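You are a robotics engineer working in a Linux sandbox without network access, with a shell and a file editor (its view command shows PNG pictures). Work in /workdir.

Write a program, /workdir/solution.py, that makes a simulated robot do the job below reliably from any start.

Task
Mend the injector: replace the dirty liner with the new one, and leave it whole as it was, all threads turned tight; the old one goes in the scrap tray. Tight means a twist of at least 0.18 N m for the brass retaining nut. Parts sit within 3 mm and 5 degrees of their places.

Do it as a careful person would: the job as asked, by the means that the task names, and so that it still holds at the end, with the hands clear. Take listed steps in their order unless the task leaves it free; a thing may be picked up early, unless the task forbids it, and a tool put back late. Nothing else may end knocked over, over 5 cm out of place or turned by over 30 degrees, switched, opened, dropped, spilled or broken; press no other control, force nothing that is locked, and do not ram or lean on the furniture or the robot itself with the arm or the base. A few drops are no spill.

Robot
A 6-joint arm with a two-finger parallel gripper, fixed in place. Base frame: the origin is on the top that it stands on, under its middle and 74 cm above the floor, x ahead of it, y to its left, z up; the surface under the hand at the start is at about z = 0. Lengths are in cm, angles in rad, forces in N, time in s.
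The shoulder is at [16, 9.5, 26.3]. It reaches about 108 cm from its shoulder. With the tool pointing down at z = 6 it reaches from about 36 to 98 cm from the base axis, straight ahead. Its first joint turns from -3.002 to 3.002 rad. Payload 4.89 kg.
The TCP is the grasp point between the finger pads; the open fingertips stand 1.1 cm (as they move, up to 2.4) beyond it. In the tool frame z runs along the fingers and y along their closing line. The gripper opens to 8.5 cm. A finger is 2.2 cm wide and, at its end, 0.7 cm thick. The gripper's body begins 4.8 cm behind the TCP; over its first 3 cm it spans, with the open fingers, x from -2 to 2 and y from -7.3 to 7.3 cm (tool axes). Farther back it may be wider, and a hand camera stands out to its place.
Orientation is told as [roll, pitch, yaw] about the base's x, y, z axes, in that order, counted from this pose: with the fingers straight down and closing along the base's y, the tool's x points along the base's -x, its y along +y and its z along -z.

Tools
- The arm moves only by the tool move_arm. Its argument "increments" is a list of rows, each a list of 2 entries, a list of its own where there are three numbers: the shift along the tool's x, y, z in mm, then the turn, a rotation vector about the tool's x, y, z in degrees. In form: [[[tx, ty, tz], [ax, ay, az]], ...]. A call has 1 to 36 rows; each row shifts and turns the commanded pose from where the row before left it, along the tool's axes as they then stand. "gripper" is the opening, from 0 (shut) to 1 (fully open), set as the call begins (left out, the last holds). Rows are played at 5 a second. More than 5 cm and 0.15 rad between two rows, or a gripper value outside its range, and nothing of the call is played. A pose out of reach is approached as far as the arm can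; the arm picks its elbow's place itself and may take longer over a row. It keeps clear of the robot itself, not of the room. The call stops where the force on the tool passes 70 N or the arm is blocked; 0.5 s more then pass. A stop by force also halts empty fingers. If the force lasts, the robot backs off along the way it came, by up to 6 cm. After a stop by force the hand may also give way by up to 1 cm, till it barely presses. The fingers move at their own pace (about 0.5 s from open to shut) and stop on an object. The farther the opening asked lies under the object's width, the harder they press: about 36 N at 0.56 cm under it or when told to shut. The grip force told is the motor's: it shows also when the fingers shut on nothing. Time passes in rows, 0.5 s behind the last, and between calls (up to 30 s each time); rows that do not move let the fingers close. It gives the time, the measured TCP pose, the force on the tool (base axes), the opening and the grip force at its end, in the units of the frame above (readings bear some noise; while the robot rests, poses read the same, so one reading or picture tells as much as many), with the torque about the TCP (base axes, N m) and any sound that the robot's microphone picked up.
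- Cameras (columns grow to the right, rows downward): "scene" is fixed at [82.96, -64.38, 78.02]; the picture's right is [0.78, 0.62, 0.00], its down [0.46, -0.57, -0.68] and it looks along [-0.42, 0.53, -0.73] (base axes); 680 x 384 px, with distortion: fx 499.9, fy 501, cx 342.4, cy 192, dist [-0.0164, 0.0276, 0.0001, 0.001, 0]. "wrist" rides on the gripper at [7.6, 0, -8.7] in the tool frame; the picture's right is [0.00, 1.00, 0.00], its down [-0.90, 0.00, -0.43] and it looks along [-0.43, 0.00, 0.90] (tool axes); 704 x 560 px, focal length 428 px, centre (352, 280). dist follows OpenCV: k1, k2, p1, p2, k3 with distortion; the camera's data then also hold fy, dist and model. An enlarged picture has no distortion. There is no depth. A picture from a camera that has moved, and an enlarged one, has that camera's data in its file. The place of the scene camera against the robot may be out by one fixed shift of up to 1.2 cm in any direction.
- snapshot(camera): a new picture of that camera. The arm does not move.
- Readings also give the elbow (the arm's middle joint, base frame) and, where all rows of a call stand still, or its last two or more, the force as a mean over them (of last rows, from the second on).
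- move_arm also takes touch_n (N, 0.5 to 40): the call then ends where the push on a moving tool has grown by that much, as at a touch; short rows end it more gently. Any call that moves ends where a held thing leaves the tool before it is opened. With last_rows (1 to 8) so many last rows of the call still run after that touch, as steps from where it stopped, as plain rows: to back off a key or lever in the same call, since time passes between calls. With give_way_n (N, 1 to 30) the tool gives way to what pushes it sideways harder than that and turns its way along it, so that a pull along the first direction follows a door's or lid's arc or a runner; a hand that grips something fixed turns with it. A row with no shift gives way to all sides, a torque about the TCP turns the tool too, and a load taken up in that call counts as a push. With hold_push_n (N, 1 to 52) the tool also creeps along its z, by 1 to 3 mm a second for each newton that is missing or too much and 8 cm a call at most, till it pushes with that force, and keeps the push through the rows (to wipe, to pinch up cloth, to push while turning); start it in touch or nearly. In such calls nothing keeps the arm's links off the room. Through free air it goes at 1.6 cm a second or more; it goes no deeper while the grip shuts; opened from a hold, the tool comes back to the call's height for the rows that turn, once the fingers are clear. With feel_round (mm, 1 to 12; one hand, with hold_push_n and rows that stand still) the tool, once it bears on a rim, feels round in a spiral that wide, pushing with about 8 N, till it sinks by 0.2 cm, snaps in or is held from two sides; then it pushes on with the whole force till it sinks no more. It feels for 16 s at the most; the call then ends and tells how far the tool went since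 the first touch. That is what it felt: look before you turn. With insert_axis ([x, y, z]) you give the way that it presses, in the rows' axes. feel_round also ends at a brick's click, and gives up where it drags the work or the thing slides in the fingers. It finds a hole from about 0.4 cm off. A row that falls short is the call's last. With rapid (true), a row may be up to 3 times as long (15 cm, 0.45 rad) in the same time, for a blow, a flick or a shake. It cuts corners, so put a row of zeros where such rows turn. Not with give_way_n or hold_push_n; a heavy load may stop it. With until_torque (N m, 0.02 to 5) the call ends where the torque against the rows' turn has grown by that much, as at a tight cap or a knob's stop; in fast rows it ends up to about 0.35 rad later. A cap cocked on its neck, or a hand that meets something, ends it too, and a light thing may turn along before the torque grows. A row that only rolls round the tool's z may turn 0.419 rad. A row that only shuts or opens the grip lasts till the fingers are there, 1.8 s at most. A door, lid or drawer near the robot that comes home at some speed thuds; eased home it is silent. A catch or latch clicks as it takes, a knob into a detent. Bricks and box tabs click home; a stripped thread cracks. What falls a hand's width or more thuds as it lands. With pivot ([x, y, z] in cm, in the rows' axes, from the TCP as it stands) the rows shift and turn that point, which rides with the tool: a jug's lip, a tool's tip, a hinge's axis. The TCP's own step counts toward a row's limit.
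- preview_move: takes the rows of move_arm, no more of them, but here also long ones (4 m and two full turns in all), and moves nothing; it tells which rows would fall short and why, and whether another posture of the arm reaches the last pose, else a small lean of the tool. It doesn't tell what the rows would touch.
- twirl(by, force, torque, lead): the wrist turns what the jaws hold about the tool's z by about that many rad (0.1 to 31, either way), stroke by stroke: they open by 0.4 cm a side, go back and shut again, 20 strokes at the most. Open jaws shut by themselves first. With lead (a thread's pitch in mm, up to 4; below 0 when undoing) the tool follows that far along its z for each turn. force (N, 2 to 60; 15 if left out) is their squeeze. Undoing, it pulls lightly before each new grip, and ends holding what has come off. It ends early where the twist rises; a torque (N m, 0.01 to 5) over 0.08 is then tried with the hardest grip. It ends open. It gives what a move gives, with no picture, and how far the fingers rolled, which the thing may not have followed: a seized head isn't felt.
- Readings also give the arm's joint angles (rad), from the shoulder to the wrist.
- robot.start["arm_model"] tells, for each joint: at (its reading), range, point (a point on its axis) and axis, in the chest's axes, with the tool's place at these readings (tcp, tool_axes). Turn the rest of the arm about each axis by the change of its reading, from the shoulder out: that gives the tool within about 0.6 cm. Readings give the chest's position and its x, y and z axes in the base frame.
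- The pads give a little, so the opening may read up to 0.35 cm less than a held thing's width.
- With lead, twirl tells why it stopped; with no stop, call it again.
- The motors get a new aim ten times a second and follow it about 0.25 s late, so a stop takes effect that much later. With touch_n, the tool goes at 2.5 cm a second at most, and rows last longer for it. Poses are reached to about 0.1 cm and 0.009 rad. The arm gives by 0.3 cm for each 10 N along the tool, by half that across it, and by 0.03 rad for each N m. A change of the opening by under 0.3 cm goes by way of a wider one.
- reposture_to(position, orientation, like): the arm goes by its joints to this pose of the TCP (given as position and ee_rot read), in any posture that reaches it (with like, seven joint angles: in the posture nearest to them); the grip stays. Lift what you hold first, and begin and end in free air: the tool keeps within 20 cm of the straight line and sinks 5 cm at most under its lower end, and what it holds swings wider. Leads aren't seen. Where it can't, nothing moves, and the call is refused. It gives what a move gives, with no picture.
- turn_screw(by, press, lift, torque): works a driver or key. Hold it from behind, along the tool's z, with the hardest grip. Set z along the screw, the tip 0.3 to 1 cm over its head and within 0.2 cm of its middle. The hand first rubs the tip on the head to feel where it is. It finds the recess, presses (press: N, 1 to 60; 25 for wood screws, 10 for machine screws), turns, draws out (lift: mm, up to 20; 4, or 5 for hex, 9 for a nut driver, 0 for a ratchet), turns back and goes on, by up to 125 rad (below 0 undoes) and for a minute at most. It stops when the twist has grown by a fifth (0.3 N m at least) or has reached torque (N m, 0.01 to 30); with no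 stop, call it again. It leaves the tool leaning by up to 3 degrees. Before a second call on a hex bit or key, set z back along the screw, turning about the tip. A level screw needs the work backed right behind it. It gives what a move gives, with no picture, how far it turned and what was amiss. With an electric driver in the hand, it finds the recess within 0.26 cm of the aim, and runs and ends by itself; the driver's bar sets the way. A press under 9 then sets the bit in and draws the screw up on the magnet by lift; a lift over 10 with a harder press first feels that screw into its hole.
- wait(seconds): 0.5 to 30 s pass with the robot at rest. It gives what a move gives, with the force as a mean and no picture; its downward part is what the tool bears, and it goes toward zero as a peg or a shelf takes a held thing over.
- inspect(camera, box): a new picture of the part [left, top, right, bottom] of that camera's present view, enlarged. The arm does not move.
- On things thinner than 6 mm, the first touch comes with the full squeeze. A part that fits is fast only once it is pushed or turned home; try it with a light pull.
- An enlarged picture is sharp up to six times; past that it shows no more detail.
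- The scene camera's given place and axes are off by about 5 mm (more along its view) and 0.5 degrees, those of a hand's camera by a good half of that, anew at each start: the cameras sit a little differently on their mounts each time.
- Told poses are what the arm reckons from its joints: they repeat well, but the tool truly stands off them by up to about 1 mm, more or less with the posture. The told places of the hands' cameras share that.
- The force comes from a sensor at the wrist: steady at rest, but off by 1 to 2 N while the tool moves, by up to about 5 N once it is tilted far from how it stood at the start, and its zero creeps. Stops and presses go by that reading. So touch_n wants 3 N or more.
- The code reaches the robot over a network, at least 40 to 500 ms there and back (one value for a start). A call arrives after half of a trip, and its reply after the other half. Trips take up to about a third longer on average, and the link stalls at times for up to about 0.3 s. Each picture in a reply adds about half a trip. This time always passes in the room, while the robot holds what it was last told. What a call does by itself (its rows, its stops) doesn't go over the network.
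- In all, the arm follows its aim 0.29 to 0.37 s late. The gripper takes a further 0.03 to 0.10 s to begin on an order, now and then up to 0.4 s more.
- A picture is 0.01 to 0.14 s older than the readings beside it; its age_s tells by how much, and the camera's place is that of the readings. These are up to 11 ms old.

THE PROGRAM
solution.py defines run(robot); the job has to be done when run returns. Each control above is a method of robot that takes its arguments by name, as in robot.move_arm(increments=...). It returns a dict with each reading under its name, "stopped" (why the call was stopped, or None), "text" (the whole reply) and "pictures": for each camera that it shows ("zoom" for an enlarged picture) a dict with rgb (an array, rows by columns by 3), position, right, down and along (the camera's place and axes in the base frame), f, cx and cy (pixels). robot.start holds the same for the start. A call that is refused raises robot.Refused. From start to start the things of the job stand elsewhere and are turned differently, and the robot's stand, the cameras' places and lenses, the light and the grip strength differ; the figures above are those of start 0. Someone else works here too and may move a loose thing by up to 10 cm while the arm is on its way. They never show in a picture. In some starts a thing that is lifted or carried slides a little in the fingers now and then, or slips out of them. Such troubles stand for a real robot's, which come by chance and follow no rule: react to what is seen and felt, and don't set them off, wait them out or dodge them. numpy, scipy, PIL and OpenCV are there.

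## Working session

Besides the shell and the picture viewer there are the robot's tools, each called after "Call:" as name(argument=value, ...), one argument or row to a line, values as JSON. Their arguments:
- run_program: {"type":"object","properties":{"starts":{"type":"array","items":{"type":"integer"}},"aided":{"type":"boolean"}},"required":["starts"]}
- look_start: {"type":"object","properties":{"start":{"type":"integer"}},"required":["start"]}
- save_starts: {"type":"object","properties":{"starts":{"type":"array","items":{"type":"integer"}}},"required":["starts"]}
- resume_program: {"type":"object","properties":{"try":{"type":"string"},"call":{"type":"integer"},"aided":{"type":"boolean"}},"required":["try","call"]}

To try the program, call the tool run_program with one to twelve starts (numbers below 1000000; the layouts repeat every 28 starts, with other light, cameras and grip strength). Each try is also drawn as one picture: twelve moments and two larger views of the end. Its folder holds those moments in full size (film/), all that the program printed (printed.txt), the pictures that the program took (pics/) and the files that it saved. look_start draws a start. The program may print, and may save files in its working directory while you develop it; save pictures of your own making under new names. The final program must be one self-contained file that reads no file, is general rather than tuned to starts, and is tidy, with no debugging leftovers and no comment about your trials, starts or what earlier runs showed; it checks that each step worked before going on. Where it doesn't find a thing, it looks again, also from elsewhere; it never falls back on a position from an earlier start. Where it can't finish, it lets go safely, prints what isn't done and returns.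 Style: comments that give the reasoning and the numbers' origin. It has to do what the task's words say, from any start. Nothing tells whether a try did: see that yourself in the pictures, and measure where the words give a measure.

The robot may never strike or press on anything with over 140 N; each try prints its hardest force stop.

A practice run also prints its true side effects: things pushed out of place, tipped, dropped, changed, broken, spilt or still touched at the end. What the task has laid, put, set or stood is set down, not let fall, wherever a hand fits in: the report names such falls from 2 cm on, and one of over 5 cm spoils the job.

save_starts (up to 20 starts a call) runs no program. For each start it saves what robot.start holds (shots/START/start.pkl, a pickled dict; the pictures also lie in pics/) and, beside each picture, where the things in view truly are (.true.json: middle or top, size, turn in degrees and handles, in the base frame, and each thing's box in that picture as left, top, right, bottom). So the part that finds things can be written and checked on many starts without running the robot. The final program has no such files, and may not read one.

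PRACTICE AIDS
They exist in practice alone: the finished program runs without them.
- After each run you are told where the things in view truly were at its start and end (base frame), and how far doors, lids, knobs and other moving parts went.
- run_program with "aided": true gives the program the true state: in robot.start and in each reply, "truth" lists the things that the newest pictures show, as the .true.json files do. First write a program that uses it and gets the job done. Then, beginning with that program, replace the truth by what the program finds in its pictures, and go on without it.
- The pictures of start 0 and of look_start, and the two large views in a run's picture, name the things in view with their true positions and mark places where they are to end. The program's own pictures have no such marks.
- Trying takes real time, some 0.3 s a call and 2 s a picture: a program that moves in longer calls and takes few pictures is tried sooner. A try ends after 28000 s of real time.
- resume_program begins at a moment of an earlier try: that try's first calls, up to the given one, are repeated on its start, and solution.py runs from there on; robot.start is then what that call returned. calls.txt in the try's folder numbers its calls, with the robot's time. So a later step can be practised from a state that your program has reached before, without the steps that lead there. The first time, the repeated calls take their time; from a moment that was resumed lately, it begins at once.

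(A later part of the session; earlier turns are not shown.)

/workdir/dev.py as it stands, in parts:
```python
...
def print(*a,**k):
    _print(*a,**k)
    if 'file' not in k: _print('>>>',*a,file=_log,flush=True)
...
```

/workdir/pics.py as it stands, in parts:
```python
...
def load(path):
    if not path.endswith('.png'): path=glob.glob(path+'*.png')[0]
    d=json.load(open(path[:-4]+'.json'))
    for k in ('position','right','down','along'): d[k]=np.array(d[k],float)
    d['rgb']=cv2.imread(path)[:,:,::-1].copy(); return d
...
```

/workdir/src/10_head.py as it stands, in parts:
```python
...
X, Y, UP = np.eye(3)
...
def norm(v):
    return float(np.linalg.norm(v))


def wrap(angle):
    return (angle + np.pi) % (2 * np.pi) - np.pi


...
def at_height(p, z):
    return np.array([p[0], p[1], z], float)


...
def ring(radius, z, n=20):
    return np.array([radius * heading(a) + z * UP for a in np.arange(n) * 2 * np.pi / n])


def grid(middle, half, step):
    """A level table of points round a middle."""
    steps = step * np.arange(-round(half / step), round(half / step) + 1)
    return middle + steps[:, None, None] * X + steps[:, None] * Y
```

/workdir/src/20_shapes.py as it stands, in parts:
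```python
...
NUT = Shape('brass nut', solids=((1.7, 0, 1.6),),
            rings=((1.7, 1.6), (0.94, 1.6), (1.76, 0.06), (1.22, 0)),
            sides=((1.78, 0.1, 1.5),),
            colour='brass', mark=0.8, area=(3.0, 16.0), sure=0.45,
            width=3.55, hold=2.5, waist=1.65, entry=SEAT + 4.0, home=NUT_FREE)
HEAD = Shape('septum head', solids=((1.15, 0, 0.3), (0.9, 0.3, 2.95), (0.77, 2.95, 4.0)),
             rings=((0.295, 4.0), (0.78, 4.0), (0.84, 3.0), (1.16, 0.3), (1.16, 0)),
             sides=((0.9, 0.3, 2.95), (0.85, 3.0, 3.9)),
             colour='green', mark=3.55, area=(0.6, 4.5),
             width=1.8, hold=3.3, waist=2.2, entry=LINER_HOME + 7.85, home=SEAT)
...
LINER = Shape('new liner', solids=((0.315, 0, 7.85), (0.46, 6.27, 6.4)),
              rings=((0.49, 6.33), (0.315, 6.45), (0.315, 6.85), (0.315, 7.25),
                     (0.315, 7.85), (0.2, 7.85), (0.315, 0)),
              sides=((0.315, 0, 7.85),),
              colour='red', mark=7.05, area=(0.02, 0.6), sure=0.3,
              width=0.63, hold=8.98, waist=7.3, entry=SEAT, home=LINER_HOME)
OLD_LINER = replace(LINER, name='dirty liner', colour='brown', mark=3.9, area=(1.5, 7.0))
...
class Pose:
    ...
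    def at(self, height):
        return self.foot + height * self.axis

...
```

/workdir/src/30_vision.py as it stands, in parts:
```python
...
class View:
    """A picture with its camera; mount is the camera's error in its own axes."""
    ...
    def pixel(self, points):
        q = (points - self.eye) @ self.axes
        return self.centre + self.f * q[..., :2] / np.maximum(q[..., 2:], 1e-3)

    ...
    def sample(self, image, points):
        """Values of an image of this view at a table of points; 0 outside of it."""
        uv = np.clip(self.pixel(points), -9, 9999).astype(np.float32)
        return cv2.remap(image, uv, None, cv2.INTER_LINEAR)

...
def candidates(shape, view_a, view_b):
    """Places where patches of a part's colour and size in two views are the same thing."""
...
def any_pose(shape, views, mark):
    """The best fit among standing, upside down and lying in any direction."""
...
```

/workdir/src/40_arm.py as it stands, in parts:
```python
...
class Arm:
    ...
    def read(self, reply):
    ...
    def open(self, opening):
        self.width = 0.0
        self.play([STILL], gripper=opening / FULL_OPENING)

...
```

Call:
run_program(
  starts=[1,2,5,7,9,10,14,16,18,24,25,26],
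  aided=true,
)

```text
start 1: the program ran to its end; ended at 232 s after 210 calls; force stops 0; side effects: inj liner old was dropped, not set down; picture: runs/017_start1/film.png
truly, at the start (base frame, cm): new liner middle [68.6, -30.2, 4.9], turned -26.0 degrees; septum head middle [49.0, -29.0, 10.6], turned 0.0 degrees; green septum cap middle [49.0, -29.0, 12.3], turned 0.0 degrees; brass retaining nut middle [49.0, -29.0, 9.1], turned 0.0 degrees; inj scrap top [25.7, -25.7, 0.4], turned 21.0 degrees; scrap tray middle [25.7, -25.7, 1.2], turned 21.0 degrees; injector stand middle [49.0, -29.0, 4.4], turned 0.0 degrees
truly, at the end (base frame, cm): new liner middle [52.1, -35.1, 3.9], turned -11.0 degrees; septum head middle [46.4, -21.1, 1.0], turned -1.0 degrees; green septum cap middle [46.4, -19.4, 0.9], turned -1.0 degrees; brass retaining nut middle [32.9, -41.9, 0.8], turned -179.0 degrees; dirty liner middle [35.0, -31.2, 0.4], turned 75.0 degrees; inj scrap top [25.7, -25.7, 0.4], turned 21.0 degrees; injector stand middle [49.0, -29.0, 4.4], turned 0.0 degrees; liner board middle [68.4, -30.8, 2.2], turned -26.0 degrees; injector leaflet middle [72.5, -7.8, 13.3], turned -13.0 degrees; scrap tray middle [25.7, -25.7, 1.2], turned 21.0 degrees; teal t-shirt middle [30.9, 0.8, 5.4], its own corners (two of the hem, then the upper outer ends) [[22.7, 3.8, 0.6], [26.1, 2.0, 0.5], [23.2, -3.9, 3.0], [23.5, -3.9, 0.5]], the middle of its top edge [33.4, 1.2, 9.6], 11% lying open; white laundry tub middle [32.0, 1.0, 3.8], turned 0.0 degrees
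brass nut [ 33. -42.   1.] [32.9, -41.9, 0.8] 0
septum head [ 46. -24.   1.] [46.4, -21.1, 1.0] 95
dirty liner [ 39. -32.   1.] [35.0, -31.2, 0.4] 88
new liner [ 52. -35.   1.] [52.1, -35.1, 3.9] 0

start 2: the program ran to its end; ended at 268 s after 214 calls; force stops 0; side effects: inj liner old was dropped, not set down; picture: runs/017_start2/film.png
truly, at the start (base frame, cm): new liner middle [66.3, -29.1, 4.9], turned -2.0 degrees; septum head middle [49.0, -29.0, 10.6], turned 0.0 degrees; green septum cap middle [49.0, -29.0, 12.3], turned 0.0 degrees; brass retaining nut middle [49.0, -29.0, 9.1], turned 0.0 degrees; inj scrap top [29.3, -30.2, 0.4], turned 24.0 degrees; scrap tray middle [29.3, -30.2, 1.2], turned 24.0 degrees
truly, at the end (base frame, cm): new liner middle [40.4, -34.3, 3.9], turned 11.0 degrees; septum head middle [46.2, -17.8, 1.8], turned -9.0 degrees; green septum cap middle [46.2, -17.8, 3.5], turned -9.0 degrees; brass retaining nut middle [56.8, -21.3, 0.8], turned -180.0 degrees; dirty liner middle [53.3, -23.2, 3.9], turned -2.0 degrees; inj scrap top [29.3, -30.2, 0.4], turned 24.0 degrees; scrap tray middle [29.3, -30.2, 1.2], turned 24.0 degrees; injector stand middle [49.0, -28.9, 4.4], turned 1.0 degrees; liner board middle [66.3, -29.7, 2.2], turned -2.0 degrees; teal t-shirt middle [30.9, 0.8, 5.4], its own corners (two of the hem, then the upper outer ends) [[22.7, 3.8, 0.6], [26.1, 2.0, 0.5], [23.2, -3.9, 3.0], [23.5, -3.9, 0.5]], the middle of its top edge [33.4, 1.2, 9.6], 11% lying open; white laundry tub middle [32.0, 1.0, 3.8], turned 0.0 degrees
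brass nut [ 57. -22.   1.] [56.8, -21.3, 0.8] 0
septum head [ 46. -23.   1.] [46.2, -17.8, 1.8] 0
dirty liner [ 53. -23.   1.] [53.3, -23.2, 3.9] 0
new liner [ 40. -34.   1.] [40.4, -34.3, 3.9] 0

start 5: the program ran to its end; ended at 298 s after 207 calls; force stops 0; side effects: none; picture: runs/017_start5/film.png
truly, at the start (base frame, cm): new liner middle [65.8, -29.1, 4.9], turned 5.0 degrees; septum head middle [49.0, -29.0, 10.6], turned 0.0 degrees; green septum cap middle [49.0, -29.0, 12.3], turned 0.0 degrees; brass retaining nut middle [49.0, -29.0, 9.1], turned 0.0 degrees; inj scrap top [30.5, -28.3, 0.4], turned 16.0 degrees; injector stand middle [49.0, -29.0, 4.4], turned 0.0 degrees; liner board middle [65.8, -29.7, 2.2], turned 5.0 degrees; injector leaflet middle [71.7, -7.1, 13.3], turned -16.0 degrees; scrap tray middle [30.5, -28.3, 1.2], turned 16.0 degrees
truly, at the end (base frame, cm): new liner middle [56.2, -36.9, 0.4], turned 63.0 degrees; septum head middle [58.3, -42.2, 1.8], turned -8.0 degrees; green septum cap middle [58.3, -42.2, 3.5], turned -8.0 degrees; brass retaining nut middle [48.2, -42.9, 0.8], turned -172.0 degrees; dirty liner middle [50.8, -21.5, 3.9], turned 14.0 degrees; inj scrap top [30.5, -28.3, 0.4], turned 16.0 degrees; injector stand middle [49.0, -29.0, 4.4], turned 0.0 degrees; liner board middle [65.8, -29.7, 2.2], turned 5.0 degrees; scrap tray middle [30.5, -28.3, 1.2], turned 16.0 degrees; injector leaflet middle [71.7, -7.1, 13.3], turned -16.0 degrees
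brass nut [ 48. -41.   1.] [48.2, -42.9, 0.8] 0
septum head [ 58. -42.   1.] [58.3, -42.2, 1.8] 0
dirty liner [ 51. -21.   1.] [50.8, -21.5, 3.9] 0
new liner [ 52. -35.   1.] [56.2, -36.9, 0.4] 88

start 7: the program ran to its end; ended at 330 s after 215 calls; force stops 0; side effects: inj liner old was dropped, not set down; picture: runs/017_start7/film.png
truly, at the start (base frame, cm): new liner middle [68.4, -29.3, 4.9], turned -6.0 degrees; septum head middle [49.0, -29.0, 10.6], turned 0.0 degrees; green septum cap middle [49.0, -29.0, 12.3], turned 0.0 degrees; brass retaining nut middle [49.0, -29.0, 9.1], turned 0.0 degrees; inj scrap top [30.1, -24.1, 0.4], turned -19.0 degrees; scrap tray middle [30.1, -24.1, 1.2], turned -19.0 degrees; injector stand middle [49.0, -29.0, 4.4], turned 0.0 degrees
truly, at the end (base frame, cm): new liner middle [64.9, -41.4, 3.9], turned -15.0 degrees; septum head middle [38.7, -37.5, 1.8], turned 0.0 degrees; green septum cap middle [38.7, -37.5, 3.5], turned 0.0 degrees; brass retaining nut middle [35.4, -45.7, 0.8], turned -172.0 degrees; dirty liner middle [36.4, -29.1, 0.4], turned 165.0 degrees; liner board middle [68.4, -29.9, 2.2], turned -6.0 degrees; injector stand middle [49.0, -29.0, 4.4], turned 0.0 degrees; injector leaflet middle [70.9, -1.4, 13.3], turned -11.0 degrees
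brass nut [ 35. -46.   1.] [35.4, -45.7, 0.8] 0
septum head [ 39. -37.   1.] [38.7, -37.5, 1.8] 0
dirty liner [ 40. -37.   1.] [36.4, -29.1, 0.4] 88
new liner [ 65. -41.   1.] [64.9, -41.4, 3.9] 0

start 9: the program ran to its end; ended at 258 s after 213 calls; force stops 0; side effects: inj liner old was dropped, not set down; picture: runs/017_start9/film.png
truly, at the start (base frame, cm): new liner middle [68.2, -34.3, 4.9], turned 3.0 degrees; septum head middle [49.0, -34.0, 10.6], turned 0.0 degrees; green septum cap middle [49.0, -34.0, 12.3], turned 0.0 degrees; brass retaining nut middle [49.0, -34.0, 9.1], turned 0.0 degrees; inj scrap top [31.5, -30.4, 0.4], turned -21.0 degrees; teal t-shirt middle [30.9, -4.2, 5.4], its own corners (two of the hem, then the upper outer ends) [[22.7, -1.2, 0.6], [26.1, -3.0, 0.5], [23.2, -8.9, 3.0], [23.5, -8.9, 0.5]], the middle of its top edge [33.4, -3.8, 9.6], 11% lying open; scrap tray middle [31.5, -30.4, 1.2], turned -21.0 degrees; injector stand middle [49.0, -34.0, 4.4], turned 0.0 degrees; white laundry tub middle [32.0, -4.0, 3.8], turned 0.0 degrees
truly, at the end (base frame, cm): new liner middle [58.3, -42.0, 3.9], turned 5.0 degrees; septum head middle [30.9, -48.2, 1.8], turned -2.0 degrees; green septum cap middle [30.9, -48.2, 3.5], turned -2.0 degrees; brass retaining nut middle [46.2, -48.2, 0.8], turned -176.0 degrees; dirty liner middle [50.5, -43.6, 0.4], turned 52.0 degrees; inj scrap top [31.5, -30.4, 0.4], turned -21.0 degrees; injector stand middle [49.0, -34.0, 4.4], turned 0.0 degrees; liner board middle [68.2, -34.9, 2.2], turned 3.0 degrees; scrap tray middle [31.5, -30.4, 1.2], turned -21.0 degrees; injector leaflet middle [69.1, -6.3, 13.3], turned 20.0 degrees
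brass nut [ 46. -48.   1.] [46.2, -48.2, 0.8] 0
septum head [ 31. -48.   1.] [30.9, -48.2, 1.8] 0
dirty liner [ 47. -41.   1.] [50.5, -43.6, 0.4] 88
new liner [ 58. -42.   1.] [58.3, -42.0, 3.9] 0

start 10: the program ran to its end; ended at 259 s after 225 calls; force stops 0; side effects: inj liner old was dropped, not set down; picture: runs/017_start10/film.png
truly, at the start (base frame, cm): new liner middle [63.0, -24.2, 4.9], turned -6.0 degrees; septum head middle [49.0, -24.0, 10.6], turned 0.0 degrees; green septum cap middle [49.0, -24.0, 12.3], turned 0.0 degrees; brass retaining nut middle [49.0, -24.0, 9.1], turned 0.0 degrees; inj scrap top [30.4, -22.2, 0.4], turned -40.0 degrees; scrap tray middle [30.4, -22.2, 1.2], turned -40.0 degrees; injector stand middle [49.0, -24.0, 4.4], turned 0.0 degrees
truly, at the end (base frame, cm): new liner middle [38.1, -24.6, 0.4], turned 125.0 degrees; septum head middle [48.7, -31.2, 1.8], turned 10.0 degrees; green septum cap middle [48.7, -31.2, 3.5], turned 10.0 degrees; brass retaining nut middle [49.5, -3.6, 0.8], turned 134.0 degrees; dirty liner middle [53.5, -5.3, 0.4], turned -9.0 degrees; inj scrap top [30.4, -22.2, 0.4], turned -40.0 degrees; scrap tray middle [30.4, -22.2, 1.2], turned -40.0 degrees; injector stand middle [49.0, -24.0, 4.4], turned 0.0 degrees; liner board middle [62.9, -24.8, 2.2], turned -6.0 degrees; teal t-shirt middle [30.9, 5.8, 5.4], its own corners (two of the hem, then the upper outer ends) [[22.7, 8.8, 0.6], [26.1, 7.0, 0.5], [23.2, 1.1, 3.0], [23.5, 1.1, 0.5]], the middle of its top edge [33.4, 6.2, 9.6], 11% lying open; white laundry tub middle [32.0, 6.0, 3.8], turned 0.0 degrees
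brass nut [ 51. -21.   1.] [49.5, -3.6, 0.8] 180
septum head [ 49. -31.   1.] [48.7, -31.2, 1.8] 0
dirty liner [ 53. -10.   1.] [53.5, -5.3, 0.4] 88
new liner [ 44. -28.   1.] [38.1, -24.6, 0.4] 88

start 14: the program ran to its end; ended at 218 s after 217 calls; force stops 0; side effects: inj liner old was dropped, not set down; picture: runs/017_start14/film.png
truly, at the start (base frame, cm): new liner middle [68.0, -29.3, 4.9], turned 8.0 degrees; septum head middle [49.0, -29.0, 10.6], turned 0.0 degrees; green septum cap middle [49.0, -29.0, 12.3], turned 0.0 degrees; brass retaining nut middle [49.0, -29.0, 9.1], turned 0.0 degrees; inj scrap top [26.4, -23.8, 0.4], turned -17.0 degrees; injector leaflet middle [70.9, -3.0, 13.3], turned -18.0 degrees; teal t-shirt middle [30.9, 0.8, 5.4], its own corners (two of the hem, then the upper outer ends) [[22.7, 3.8, 0.6], [26.1, 2.0, 0.5], [23.2, -4.0, 3.0], [23.5, -3.9, 0.5]], the middle of its top edge [33.4, 1.2, 9.6], 11% lying open; white laundry tub middle [32.0, 1.0, 3.8], turned 0.0 degrees
truly, at the end (base frame, cm): new liner middle [43.2, -30.5, 5.3], turned 17.0 degrees; septum head middle [50.7, -38.6, 1.8], turned 8.0 degrees; green septum cap middle [50.7, -38.6, 3.5], turned 8.0 degrees; brass retaining nut middle [65.4, -38.6, 0.8], turned -170.0 degrees; dirty liner middle [41.8, -41.9, 3.9], turned 6.0 degrees; inj scrap top [26.4, -23.8, 0.4], turned -17.0 degrees; injector stand middle [49.0, -29.0, 4.4], turned 0.0 degrees; scrap tray middle [26.4, -23.8, 1.2], turned -17.0 degrees; liner board middle [68.1, -29.8, 2.2], turned 9.0 degrees; teal t-shirt middle [30.9, 0.8, 5.4], its own corners (two of the hem, then the upper outer ends) [[22.7, 3.8, 0.6], [26.1, 2.0, 0.5], [23.2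, -4.0, 3.0], [23.5, -3.9, 0.5]], the middle of its top edge [33.4, 1.2, 9.6], 11% lying open; white laundry tub middle [32.0, 1.0, 3.8], turned 0.0 degrees; injector leaflet middle [70.9, -3.0, 13.3], turned -18.0 degrees
brass nut [ 65. -39.   1.] [65.4, -38.6, 0.8] 0
septum head [ 51. -39.   1.] [50.7, -38.6, 1.8] 0
dirty liner [ 42. -42.   1.] [41.8, -41.9, 3.9] 0
new liner [ 43. -31.   1.] [43.2, -30.5, 5.3] 0

start 16: the program ran to its end; ended at 201 s after 204 calls; force stops 0; side effects: inj liner old was dropped, not set down; picture: runs/017_start16/film.png
truly, at the start (base frame, cm): new liner middle [35.3, -20.6, 4.9], turned 158.0 degrees; septum head middle [51.0, -21.0, 10.6], turned -180.0 degrees; green septum cap middle [51.0, -21.0, 12.3], turned -180.0 degrees; brass retaining nut middle [51.0, -21.0, 9.1], turned -180.0 degrees; inj scrap top [70.8, -22.8, 0.4], turned -154.0 degrees; injector leaflet middle [32.5, -50.9, 13.3], turned -173.0 degrees; liner board middle [35.5, -20.0, 2.2], turned 158.0 degrees; injector stand middle [51.0, -21.0, 4.4], turned 180.0 degrees
truly, at the end (base frame, cm): new liner middle [71.4, -12.1, 0.4], turned 116.0 degrees; septum head middle [62.3, -9.9, 1.8], turned 178.0 degrees; green septum cap middle [62.3, -9.9, 3.5], turned 178.0 degrees; brass retaining nut middle [57.3, -15.9, 1.7], turned -8.0 degrees; scrap tray middle [70.8, -22.8, 1.2], turned -154.0 degrees; injector stand middle [51.0, -21.0, 4.4], turned -180.0 degrees; liner board middle [35.5, -20.0, 2.2], turned 158.0 degrees; teal t-shirt middle [69.1, -50.8, 5.4], its own corners (two of the hem, then the upper outer ends) [[77.3, -53.8, 0.6], [73.9, -52.0, 0.5], [76.8, -46.1, 3.0], [76.5, -46.1, 0.5]], the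 middle of its top edge [66.6, -51.2, 9.6], 11% lying open; white laundry tub middle [68.0, -51.0, 3.8], turned 180.0 degrees
brass nut [ 58. -15.   1.] [57.3, -15.9, 1.7] 33
septum head [ 62. -10.   1.] [62.3, -9.9, 1.8] 0
dirty liner [ 45. -28.   1.] [48.1, -30.3, 0.4] 88
new liner [ 68. -14.   1.] [71.4, -12.1, 0.4] 88

start 18: the program ran to its end; ended at 277 s after 232 calls; force stops 0; side effects: none; picture: runs/017_start18/film.png
truly, at the start (base frame, cm): new liner middle [66.4, -29.4, 4.9], turned 0.0 degrees; septum head middle [49.0, -29.0, 10.6], turned 0.0 degrees; green septum cap middle [49.0, -29.0, 12.3], turned 0.0 degrees; brass retaining nut middle [49.0, -29.0, 9.1], turned 0.0 degrees; inj scrap top [29.1, -28.6, 0.4], turned 10.0 degrees; scrap tray middle [29.1, -28.6, 1.2], turned 10.0 degrees
truly, at the end (base frame, cm): new liner middle [42.3, -48.8, 3.9], turned -24.0 degrees; septum head middle [42.6, -38.7, 1.8], turned 21.0 degrees; green septum cap middle [42.6, -38.7, 3.5], turned 21.0 degrees; brass retaining nut middle [63.4, -43.1, 0.8], turned 179.0 degrees; dirty liner middle [57.0, -38.2, 3.9], turned 14.0 degrees; inj scrap top [29.1, -28.6, 0.4], turned 10.0 degrees; injector stand middle [49.0, -29.0, 4.4], turned 1.0 degrees; scrap tray middle [29.1, -28.6, 1.2], turned 10.0 degrees; liner board middle [66.4, -30.0, 2.2], turned 0.0 degrees
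brass nut [ 63. -43.   1.] [63.4, -43.1, 0.8] 0
septum head [ 43. -39.   1.] [42.6, -38.7, 1.8] 0
dirty liner [ 57. -38.   1.] [57.0, -38.2, 3.9] 0
new liner [ 42. -48.   1.] [42.3, -48.8, 3.9] 0

start 24: the program ran to its end; ended at 248 s after 208 calls; force stops 0; side effects: inj liner old was dropped, not set down; picture: runs/017_start24/film.png
truly, at the start (base frame, cm): new liner middle [67.0, -19.4, 4.9], turned 0.0 degrees; septum head middle [49.0, -19.0, 10.6], turned 0.0 degrees; green septum cap middle [49.0, -19.0, 12.3], turned 0.0 degrees; brass retaining nut middle [49.0, -19.0, 9.1], turned 0.0 degrees; inj scrap top [28.9, -22.8, 0.4], turned 14.0 degrees; scrap tray middle [28.9, -22.8, 1.2], turned 14.0 degrees; injector stand middle [49.0, -19.0, 4.4], turned 0.0 degrees
truly, at the end (base frame, cm): new liner middle [51.9, -15.3, 5.3], turned 1.0 degrees; septum head middle [60.9, -26.4, 1.8], turned -2.0 degrees; green septum cap middle [60.9, -26.4, 3.5], turned -2.0 degrees; brass retaining nut middle [50.4, -10.2, 0.8], turned -180.0 degrees; dirty liner middle [51.6, -7.8, 3.9], turned 1.0 degrees; inj scrap top [28.9, -22.8, 0.4], turned 14.0 degrees; injector stand middle [48.9, -19.0, 4.4], turned 0.0 degrees; liner board middle [67.0, -20.0, 2.2], turned 0.0 degrees; injector leaflet middle [68.7, 8.0, 13.3], turned -14.0 degrees; scrap tray middle [28.9, -22.8, 1.2], turned 14.0 degrees; teal t-shirt middle [30.9, 10.8, 5.4], its own corners (two of the hem, then the upper outer ends) [[22.7, 13.8, 0.6], [26.1, 12.0, 0.5], [23.2, 6.1, 3.0], [23.5, 6.1, 0.5]], the middle of its top edge [33.4, 11.2, 9.6], 11% lying open; white laundry tub middle [32.0, 11.0, 3.8], turned 0.0 degrees
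brass nut [ 51. -10.   1.] [50.4, -10.2, 0.8] 0
septum head [ 61. -26.   1.] [60.9, -26.4, 1.8] 0
dirty liner [52. -8.  1.] [51.6, -7.8, 3.9] 0
new liner [ 52. -15.   1.] [51.9, -15.3, 5.3] 0

start 25: the program ran to its end; ended at 92 s after 62 calls; force stops 0; side effects: inj nut is still touched; picture: runs/017_start25/film.png
truly, at the start (base frame, cm): new liner middle [64.5, -19.6, 4.9], turned -15.0 degrees; septum head middle [49.0, -19.0, 10.6], turned 0.0 degrees; green septum cap middle [49.0, -19.0, 12.3], turned 0.0 degrees; brass retaining nut middle [49.0, -19.0, 9.1], turned 0.0 degrees; inj scrap top [30.6, -14.1, 0.4], turned -20.0 degrees; liner board middle [64.3, -20.2, 2.2], turned -15.0 degrees; injector stand middle [49.0, -19.0, 4.4], turned 0.0 degrees; injector leaflet middle [68.2, 4.0, 13.3], turned -13.0 degrees; scrap tray middle [30.6, -14.1, 1.2], turned -20.0 degrees
truly, at the end (base frame, cm): new liner middle [64.5, -19.6, 4.9], turned -15.0 degrees; septum head middle [49.0, -18.9, 10.6], turned 24.0 degrees; green septum cap middle [49.0, -18.9, 12.3], turned 24.0 degrees; brass retaining nut middle [49.0, -18.8, 14.1], turned 179.0 degrees; inj scrap top [30.6, -14.1, 0.4], turned -20.0 degrees; injector stand middle [48.9, -19.0, 4.4], turned 1.0 degrees; liner board middle [64.3, -20.2, 2.2], turned -15.0 degrees; scrap tray middle [30.6, -14.1, 1.2], turned -20.0 degrees; injector leaflet middle [68.2, 4.0, 13.3], turned -13.0 degrees; teal t-shirt middle [30.9, 10.8, 5.4], its own corners (two of the hem, then the upper outer ends) [[22.7, 13.8, 0.6], [26.1, 12.0, 0.5], [23.2, 6.0, 3.0], [23.5, 6.1, 0.5]], the middle of its top edge [33.4, 11.2, 9.6], 11% lying open; white laundry tub middle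 [32.0, 11.0, 3.8], turned 0.0 degrees
CRASH ),ax)
    ~~~~~~~~^^^^^^^^^^^^^^^^^^^^^^^^^^^^^^^^
  File "solution.py", line 828, in travel
    raise NoWay(f'{np.round(p, 1)} is out of reach')
<run_path>.NoWay: [ 38.6 -29.4  16.6] is out of reach

start 26: the program ran to its end; ended at 226 s after 215 calls; force stops 0; side effects: inj liner old was dropped, not set down; picture: runs/017_start26/film.png
truly, at the start (base frame, cm): new liner middle [63.8, -24.3, 4.9], turned 2.0 degrees; septum head middle [49.0, -24.0, 10.6], turned 0.0 degrees; green septum cap middle [49.0, -24.0, 12.3], turned 0.0 degrees; brass retaining nut middle [49.0, -24.0, 9.1], turned 0.0 degrees; inj scrap top [31.9, -20.3, 0.4], turned -20.0 degrees; injector leaflet middle [67.4, -6.9, 13.3], turned -2.0 degrees; injector stand middle [49.0, -24.0, 4.4], turned 0.0 degrees; teal t-shirt middle [30.9, 5.8, 5.4], its own corners (two of the hem, then the upper outer ends) [[22.7, 8.8, 0.6], [26.1, 7.0, 0.5], [23.2, 1.1, 3.0], [23.5, 1.1, 0.5]], the middle of its top edge [33.4, 6.2, 9.6], 11% lying open; white laundry tub middle [32.0, 6.0, 3.8], turned 0.0 degrees; liner board middle [63.8, -24.9, 2.2], turned 2.0 degrees; scrap tray middle [31.9, -20.3, 1.2], turned -20.0 degrees
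truly, at the end (base frame, cm): new liner middle [33.6, -30.2, 0.4], turned 73.0 degrees; septum head middle [59.9, -40.6, 1.8], turned -13.0 degrees; green septum cap middle [59.9, -40.6, 3.5], turned -13.0 degrees; brass retaining nut middle [48.9, -35.7, 0.8], turned -172.0 degrees; dirty liner middle [46.2, -30.4, 3.9], turned -1.0 degrees; inj scrap top [31.9, -20.3, 0.4], turned -20.0 degrees; scrap tray middle [31.9, -20.3, 1.2], turned -20.0 degrees; injector stand middle [49.0, -24.0, 4.4], turned 0.0 degrees; liner board middle [63.8, -24.9, 2.2], turned 2.0 degrees; teal t-shirt middle [30.9, 5.8, 5.4], its own corners (two of the hem, then the upper outer ends) [[22.7, 8.8, 0.6], [26.1, 7.0, 0.5], [23.2, 1.1, 3.0], [23.5, 1.1, 0.5]], the middle of its top edge [33.4, 6.2, 9.6], 11% lying open; white laundry tub middle [32.0, 6.0, 3.8], turned 0.0 degrees; injector leaflet middle [67.4, -6.9, 13.3], turned -2.0 degrees
brass nut [ 48. -33.   1.] [48.9, -35.7, 0.8] 0
septum head [ 60. -40.   1.] [59.9, -40.6, 1.8] 0
dirty liner [ 46. -30.   1.] [46.2, -30.4, 3.9] 0
new liner [ 38. -31.   1.] [33.6, -30.2, 0.4] 88
```

```bash
cd /workdir && cat > dat.py <<'E'
import sys,glob,pickle,time
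exec(''.join(open(f).read() for f in sorted(glob.glob('src/[0-9]*.py'))))
np.set_printoptions(precision=2,suppress=True,linewidth=200)
SH={s.name:s for s in (NUT,HEAD,LINER,OLD_LINER)}
def data(name=None):
    for f in sorted(glob.glob('runs/*/data.pkl')):
        for d in pickle.load(open(f,'rb')):
            if name and name not in d['name']: continue
            d['run']=f.split('/')[1]; d['shape']=SH[d['name']]
            k={'brass nut':'nut'}.get(d['name'],d['name'])
            d['t']=[v for n,v in d['truth'].items() if k in n and 'centre' in v][0]
            yield d
def sheet(ims,cols,sc,out='my/m.jpg'):
    ims=[cv2.resize(np.ascontiguousarray(i),None,fx=sc,fy=sc,interpolation=cv2.INTER_AREA) for i in ims]
    while len(ims)%cols: ims.append(ims[0]*0)
    cv2.imwrite(out,np.vstack([np.hstack(ims[i:i+cols]) for i in range(0,len(ims),cols)])[:,:,::-1])
E
python3 - <<'E'
from dat import *
ims=[]
for d in data('new liner'):
    for v in d['ex'][:2]:
        v=View(v); c=v.pixel(np.array(d['t']['centre'])); 
        im=cv2.getRectSubPix(v.rgb,(360,360),tuple(map(float,c))); cv2.putText(im,d['run'][9:],(4,24),0,.8,(255,0,0),2); ims.append(im)
sheet(ims,6,0.72)
E
```

```text
(no output)
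```

View /workdir/my/m.jpg

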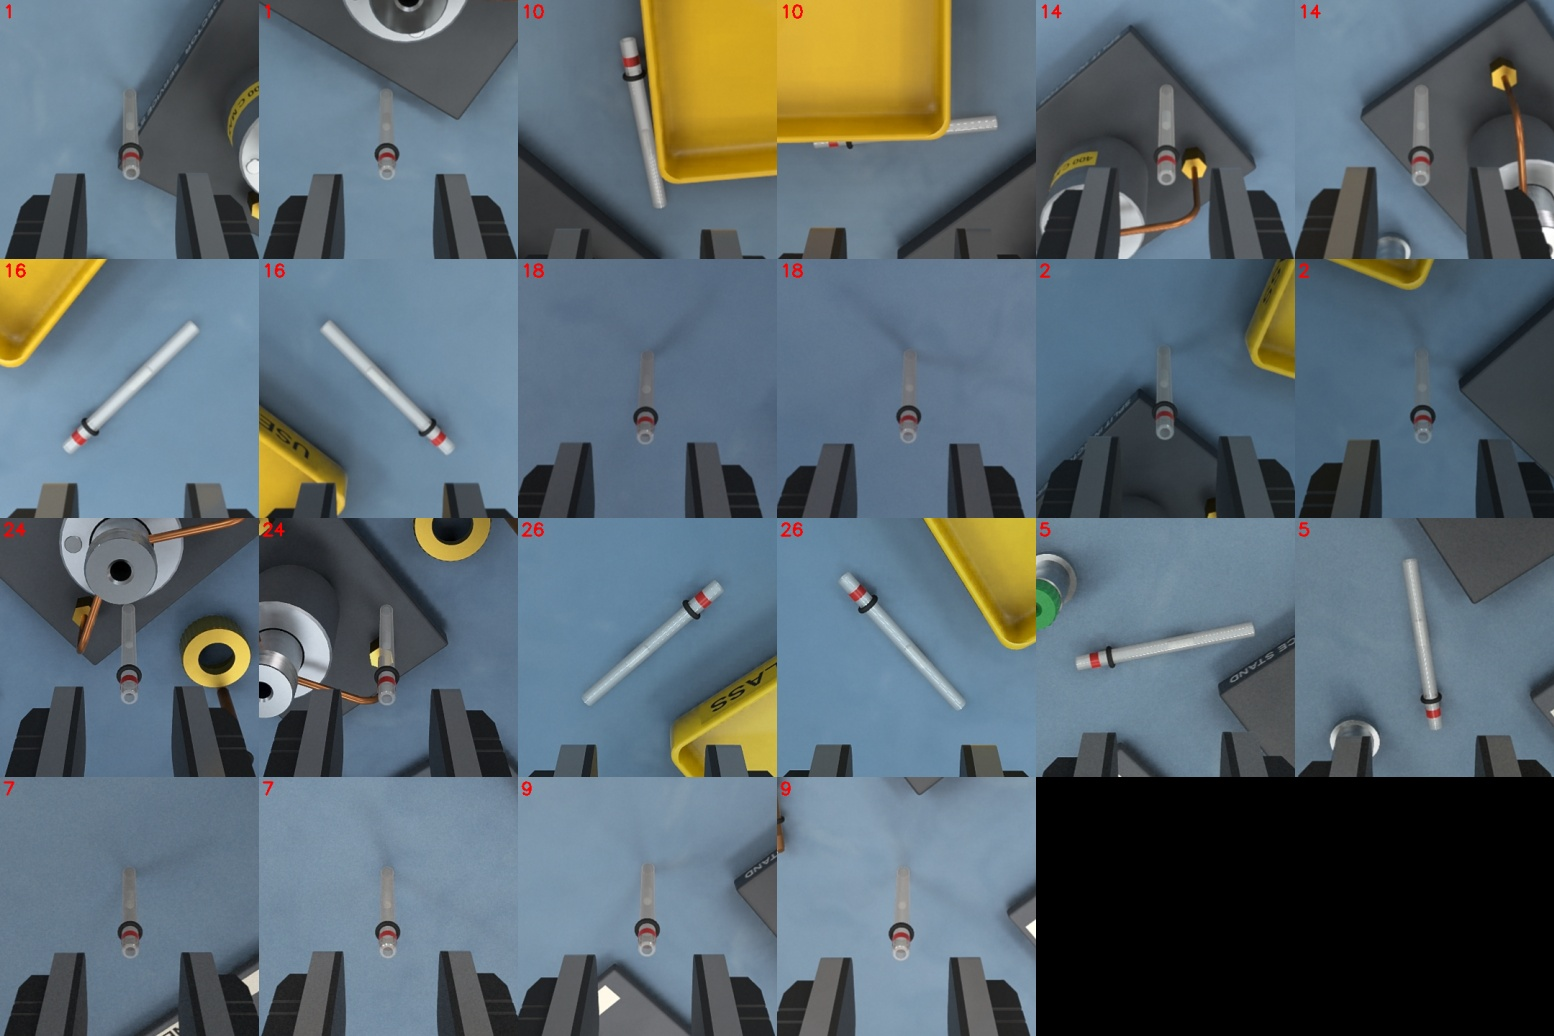

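```bash
cd /workdir && cat > ev.py <<'E'
from dat import *
from multiprocessing import Pool
def one(d):
    sh=d['shape']; S=[View(v) for v in d['search']]; E=[View(v) for v in d['ex']]; c=np.array(d['t']['centre'])
    cs=[p for p in candidates(sh,*S) if np.linalg.norm(d['tall']-at_height(p,0),axis=1).min(initial=9)>.5]
    good=[p for p in cs if norm(p-c)<sh.length/2+.5]
    s=f"{d['run'][4:]:8}{sh.name[:5]} tilt {d['t']['tilt']:3} search {len(good)}/{len(cs)}"
    for pair in ((0,1),(1,2)):
        if len(E)<=pair[1]: continue
        vs=[E[i] for i in pair]; pl=candidates(sh,*vs)
        if not pl: s+=' | none'; continue
        t0=time.time(); m=min(pl,key=lambda p:norm(p-c)); po=any_pose(sh,vs,m)
        mid=po.at(1.8 if sh is HEAD else sh.length/2)
        s+=f" | {len(pl)} sc {po.score:.2f} err {mid-c} tilt {np.degrees(np.arccos(po.axis[2])):3.0f}"
        if 10<d['t']['tilt']<170: s+=f" dy {np.degrees(wrap(np.arctan2(po.axis[1],po.axis[0])-np.radians(d['t']['yaw']))):4.0f}"
    return s+f' {time.time()-t0:.0f}s' if 't0' in dir() else s
if __name__=='__main__':
    with Pool(2) as p:
        for s in p.imap(one,sorted(data(sys.argv[1] if len(sys.argv)>1 else None),key=lambda d:d['name'])): print(s,flush=True)
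E
OMP_NUM_THREADS=1 OPENBLAS_NUM_THREADS=1 python3 ev.py
```

```text
start1  brass tilt   0 search 1/1 | 1 sc 0.62 err [ 0.03 -0.03 -0.13] tilt   2 | 1 sc 0.61 err [ 0.02 -0.01 -0.11] tilt   2 2s
start10 brass tilt 180 search 1/1 | 1 sc 0.39 err [ 0.02 -0.11 -0.06] tilt 177 | 1 sc 0.45 err [ 0.1  -0.01  0.21] tilt 173 2s
start14 brass tilt   0 search 1/1 | none | none
start16 brass tilt  33 search 1/1 | 1 sc 0.28 err [ 0.08 -0.13 -0.06] tilt  81 dy -112 | 1 sc 0.29 err [ 0.09 -0.13 -0.07] tilt  80 dy -112 2s
start18 brass tilt   0 search 1/1 | 1 sc 0.64 err [ 0.05 -0.03  0.1 ] tilt   1 | 1 sc 0.63 err [ 0.06 -0.04  0.05] tilt   2 2s
start2  brass tilt   0 search 1/1 | 1 sc 0.59 err [ 0.   -0.1   0.01] tilt   2 | 1 sc 0.58 err [ 0.01 -0.11  0.  ] tilt   2 2s
start24 brass tilt   0 search 1/1 | 1 sc 0.63 err [-0.04 -0.03 -0.01] tilt   2 | 1 sc 0.66 err [-0.09 -0.04  0.05] tilt   1 2s
start26 brass tilt   0 search 1/1 | 1 sc 0.54 err [-0.13  0.   -0.08] tilt   2 | 1 sc 0.62 err [-0.16 -0.02 -0.05] tilt   2 2s
start5  brass tilt   0 search 1/1 | 1 sc 0.64 err [ 0.06 -0.01  0.01] tilt   2 | 1 sc 0.67 err [ 0.04 -0.02  0.01] tilt   2 2s
start7  brass tilt   0 search 1/1 | 1 sc 0.65 err [-0.09 -0.04  0.07] tilt   2 | 1 sc 0.63 err [-0.07 -0.06  0.  ] tilt   2 2s
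start9  brass tilt   0 search 1/1 | 1 sc 0.66 err [-0.15 -0.07  0.08] tilt   1 | 1 sc 0.67 err [-0.17 -0.08  0.05] tilt   1 2s
start1  dirty tilt  88 search 1/2 | 1 sc 0.42 err [ 0.52 -0.11 -0.04] tilt  92 dy  -86 | 1 sc 0.42 err [ 0.52 -0.11 -0.02] tilt  92 dy  -86 3s
start10 dirty tilt  88 search 1/2 | 1 sc 0.37 err [ 0.07 -0.08  0.02] tilt  91 dy  -89 | 1 sc 0.33 err [-0.07 -0.85  0.02] tilt  88 dy   91 3s
start14 dirty tilt   0 search 0/0 | none | none
start16 dirty tilt  88 search 1/2 | 2 sc 0.37 err [-0.69  0.62 -0.05] tilt  89 dy   93 | 1 sc 0.46 err [-0.71  0.43 -0.56] tilt 161 dy   33 3s
start18 dirty tilt   0 search 0/1 | none | none
start2  dirty tilt   0 search 0/0 | none | none
start24 dirty tilt   0 search 0/0 | none | none
start26 dirty tilt   0 search 0/1 | none | none
start5  dirty tilt   0 search 0/1 | 1 sc 0.34 err [-4.9  -6.05  1.72] tilt 157 | 1 sc 0.34 err [-4.9  -6.04  1.79] tilt 157 2s
start7  dirty tilt  88 search 1/2 | none | 1 sc 0.47 err [-0.03 -0.03  0.04] tilt  87 dy  -98 3s
start9  dirty tilt  88 search 1/2 | 1 sc 0.46 err [-0.16 -0.07  0.07] tilt  87 dy  -88 | 1 sc 0.38 err [-0.85  0.4  -0.1 ] tilt  91 dy  -89 3s
start1  new l tilt   0 search 0/0 | 1 sc 0.56 err [-0.09 -0.   -0.06] tilt   0 | 1 sc 0.57 err [-0.08 -0.01 -0.12] tilt   0 3s
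start10 new l tilt  88 search 1/1 | 1 sc 0.46 err [ 0.04 -0.13 -0.02] tilt  88 dy  109 | 1 sc 0.45 err [ 0.01 -0.13  0.01] tilt  88 dy  109 3s
start14 new l tilt   0 search 0/0 | 1 sc 0.56 err [-0.13 -0.08 -0.01] tilt   0 | 1 sc 0.56 err [-0.12 -0.08 -0.03] tilt   0 3s
start16 new l tilt  88 search 1/1 | 1 sc 0.59 err [0.08 0.03 0.02] tilt  88 dy  -94 | 1 sc 0.58 err [ 0.09  0.03 -0.01] tilt  87 dy  -94 3s
start18 new l tilt   0 search 0/0 | 1 sc 0.50 err [ 0.14  0.01 -0.05] tilt   0 | 1 sc 0.51 err [ 0.12  0.03 -0.03] tilt   0 3s
start2  new l tilt   0 search 0/0 | 1 sc 0.50 err [-0.03 -0.11 -0.07] tilt   0 | 1 sc 0.50 err [-0.02 -0.11 -0.07] tilt   0 3s
start24 new l tilt   0 search 1/1 | 1 sc 0.59 err [-0.03 -0.07 -0.03] tilt   0 | 1 sc 0.60 err [-0.07 -0.05  0.01] tilt   0 3s
start26 new l tilt  88 search 1/1 | 1 sc 0.54 err [-0.1   0.04 -0.06] tilt  88 dy   94 | 1 sc 0.55 err [-0.11  0.05 -0.05] tilt  88 dy   94 3s
start5  new l tilt  88 search 1/1 | 1 sc 0.56 err [ 0.01 -0.07  0.  ] tilt  89 dy  -88 | 1 sc 0.55 err [ 0.02 -0.07 -0.  ] tilt  89 dy  -88 2s
start7  new l tilt   0 search 0/0 | 1 sc 0.54 err [-0.03 -0.02 -0.03] tilt   0 | 1 sc 0.55 err [-0.03 -0.04 -0.09] tilt   0 3s
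start9  new l tilt   0 search 0/0 | 1 sc 0.56 err [-0.12 -0.14  0.01] tilt   0 | 1 sc 0.56 err [-0.12 -0.13  0.05] tilt   0 2s
start1  septu tilt  95 search 1/1 | 1 sc 0.42 err [-0.05  0.2  -0.09] tilt  94 dy   92 | 1 sc 0.43 err [-0.04  0.2  -0.09] tilt  94 dy   92 2s
start10 septu tilt   0 search 1/1 | 1 sc 0.51 err [ 0.02 -0.13  0.23] tilt   1 | 1 sc 0.51 err [ 0.04 -0.15  0.21] tilt   1 2s
start14 septu tilt   0 search 1/1 | 1 sc 0.53 err [-0.06  0.    0.23] tilt   0 | 1 sc 0.54 err [-0.08  0.02  0.25] tilt   1 3s
start16 septu tilt   0 search 1/1 | 1 sc 0.49 err [0.1  0.04 0.2 ] tilt   1 | 1 sc 0.50 err [0.09 0.05 0.24] tilt   1 2s
start18 septu tilt   0 search 1/1 | 1 sc 0.50 err [0.11 0.04 0.24] tilt   1 | 1 sc 0.50 err [0.12 0.03 0.21] tilt   1 3s
start2  septu tilt   0 search 1/1 | 1 sc 0.53 err [-0.01 -0.09  0.21] tilt   0 | 1 sc 0.53 err [-0.01 -0.09  0.21] tilt   0 3s
start24 septu tilt   0 search 1/1 | 1 sc 0.52 err [-0.07 -0.01  0.25] tilt   1 | 1 sc 0.52 err [-0.06 -0.01  0.25] tilt   1 2s
start26 septu tilt   0 search 1/1 | 1 sc 0.53 err [-0.15  0.06  0.18] tilt   0 | 1 sc 0.54 err [-0.15  0.06  0.19] tilt   0 2s
start5  septu tilt   0 search 1/1 | 1 sc 0.54 err [ 0.01 -0.    0.24] tilt   1 | 1 sc 0.55 err [-0.   -0.    0.21] tilt   0 2s
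start7  septu tilt   0 search 1/1 | 1 sc 0.51 err [-0.02  0.01  0.22] tilt   1 | 1 sc 0.53 err [-0.01  0.    0.19] tilt   1 2s
start9  septu tilt   0 search 1/1 | 1 sc 0.53 err [-0.07 -0.01  0.25] tilt   1 | 1 sc 0.54 err [-0.08 -0.01  0.29] tilt   0 2s
```

```bash
cd /workdir && python3 - <<'E'
from dat import *
ims=[]
def crop(d,v,n,out=300,z=None):
    v=View(v); p=np.array(d['t']['centre']); c=v.pixel(p)
    im=cv2.resize(cv2.getRectSubPix(v.rgb,(n,n),tuple(map(float,c))),(out,out),interpolation=cv2.INTER_CUBIC); cv2.putText(im,d['run'][9:],(4,24),0,.8,(255,0,0),2); return im
for d in data('liner'):
    if d['t']['tilt']==0 and d['run'][9:] in ('14','18','2'):
        ims+=[crop(d,d['search'][0],120),crop(d,d['search'][1],120),crop(d,d['ex'][0],300)]
for d in data('nut'):
    if d['run'][9:] in ('14','10','16'): ims+=[crop(d,v,480) for v in d['ex'][:2]]
sheet(ims,6,0.85)
E
```

```text
(no output)
```

View /workdir/my/m.jpg

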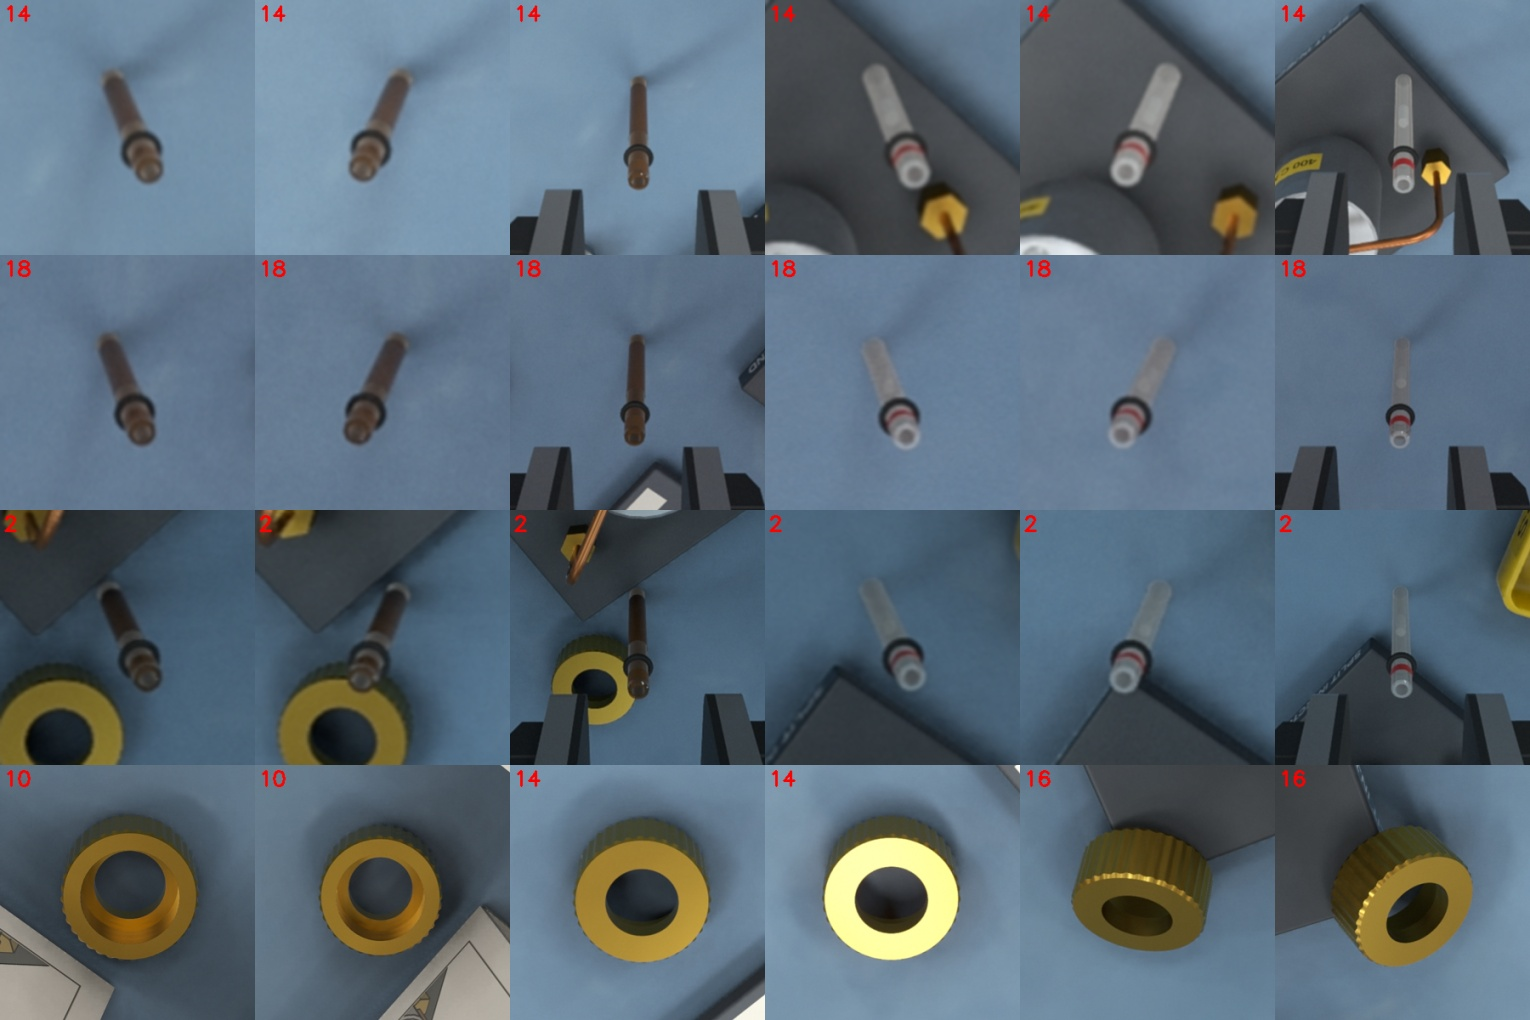

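```bash
cd /workdir && python3 - <<'E'
from dat import *
def lg(v):
    return cv2.GaussianBlur(v.rgb,(0,0),0.7).astype(np.float32)
for d in data('liner'):
    if d['t']['tilt']: continue
    s=f"{d['run'][9:]:3}{d['name'][:3]}"
    for v in (d['search'][0],d['ex'][0]):
        v=View(v); im=lg(v); c=np.array(d['t']['centre']); t=v.sample(im,grid(at_height(c,0)+np.array([0,0,0]),8,1)).reshape(-1,3); 
        p=c+((7.05-3.92) if 'new' in d['name'] else -0.5)*UP
        u=v.pixel(p).round().astype(int); w=im[u[1]-7:u[1]+8,u[0]-7:u[0]+8].reshape(-1,3)
        r=w[:,0]/w[:,1]; k=np.argsort(-r)[4 if 'new' in d['name'] else 25]; px=w[k]
        hsv=cv2.cvtColor(px[None,None].astype(np.uint8),cv2.COLOR_RGB2HSV)[0,0]
        tm=np.median(t,0); s+=f" | {px.astype(int)} hsv {hsv} lrg {np.log(px[0]/px[1]):.2f} lgb {np.log(px[1]/px[2]):.2f}"
    print(s,'top',np.log(tm[0]/tm[1]).round(2),np.log(tm[1]/tm[2]).round(2))
for d in data('nut'):
    s=f"{d['run'][9:]:3}"
    for v in d['search'][:1]+d['ex']:
        v=View(v); im=cv2.cvtColor(v.rgb,cv2.COLOR_RGB2HSV); c=np.array(d['t']['centre']); s+=str(np.median(v.sample(im,(c+ring(1.45,.8))[None])[0],0).astype(int))
    print(s)
E
```

```text
1  new | [112  83  83] hsv [  0  66 112] lrg 0.30 lgb 0.00 | [104 101 100] hsv [  8  10 104] lrg 0.03 lgb 0.01 top -0.19 -0.12
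14 dir | [79 68 64] hsv [ 8 48 79] lrg 0.15 lgb 0.06 | [81 61 49] hsv [ 11 101  81] lrg 0.28 lgb 0.22 top -0.21 -0.15
14 new | [126  87  86] hsv [  1  81 126] lrg 0.37 lgb 0.01 | [128 118 117] hsv [  3  22 128] lrg 0.08 lgb 0.01 top -0.19 -0.1
18 dir | [68 58 57] hsv [ 3 41 68] lrg 0.16 lgb 0.02 | [58 43 36] hsv [10 97 58] lrg 0.30 lgb 0.18 top -0.2 -0.18
18 new | [107  70  74] hsv [177  88 107] lrg 0.42 lgb -0.06 | [107  31  36] hsv [178 181 107] lrg 1.24 lgb -0.15 top -0.21 -0.18
2  dir | [34 28 22] hsv [15 90 34] lrg 0.19 lgb 0.24 | [32 22 12] hsv [ 15 159  32] lrg 0.37 lgb 0.61 top -0.29 -0.14
2  new | [87 80 84] hsv [163  21  87] lrg 0.08 lgb -0.05 | [80 85 88] hsv [101  23  88] lrg -0.06 lgb -0.03 top -0.29 -0.08
24 dir | [54 41 31] hsv [ 13 109  54] lrg 0.28 lgb 0.28 | [50 34 19] hsv [ 15 158  50] lrg 0.39 lgb 0.58 top -0.23 -0.2
24 new | [73 35 38] hsv [178 133  73] lrg 0.74 lgb -0.08 | [111  92  93] hsv [178  44 111] lrg 0.19 lgb -0.01 top -0.19 -0.09
26 dir | [67 62 61] hsv [ 5 23 67] lrg 0.08 lgb 0.02 | [73 58 47] hsv [13 91 73] lrg 0.23 lgb 0.21 top -0.27 -0.08
5  dir | [61 50 45] hsv [ 9 67 61] lrg 0.20 lgb 0.11 | [65 47 36] hsv [ 11 114  65] lrg 0.32 lgb 0.27 top -0.2 -0.14
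7  new | [85 50 49] hsv [  1 108  85] lrg 0.53 lgb 0.02 | [123  93  93] hsv [  0  62 123] lrg 0.28 lgb 0.00 top -0.18 -0.14
9  new | [106  78  79] hsv [179  67 106] lrg 0.31 lgb -0.01 | [115 106 106] hsv [  0  20 115] lrg 0.08 lgb 0.00 top -0.18 -0.13
1  [ 22 178 161][ 22 176 180][ 23 165 228][ 22 178 160]
10 [ 22 156 231][ 20 187 123][ 21 185 143][ 22 171 253]
14 [ 21 177 160][ 22 175 168][ 30  93 255][ 22 176 165]
16 [ 22 177 107][ 24 156  93][ 22 171 140][ 24 159  99]
18 [ 20 179 128][ 21 176 145][ 27 108 233][ 21 176 150]
2  [ 24 169 129][ 25 166 144][ 28 131 221][ 25 166 149]
24 [ 22 173 142][ 23 167 162][ 23 161 217][ 23 166 179]
26 [ 24 166 150][ 24 168 146][ 31 109 226][ 25 155 210]
5  [ 22 181 163][ 21 178 166][ 23 162 246][ 22 168 229]
7  [ 20 181 157][ 21 182 152][ 22 171 243][ 20 179 161]
9  [ 21 180 172][ 21 178 188][ 21 171 253][ 22 171 246]
```

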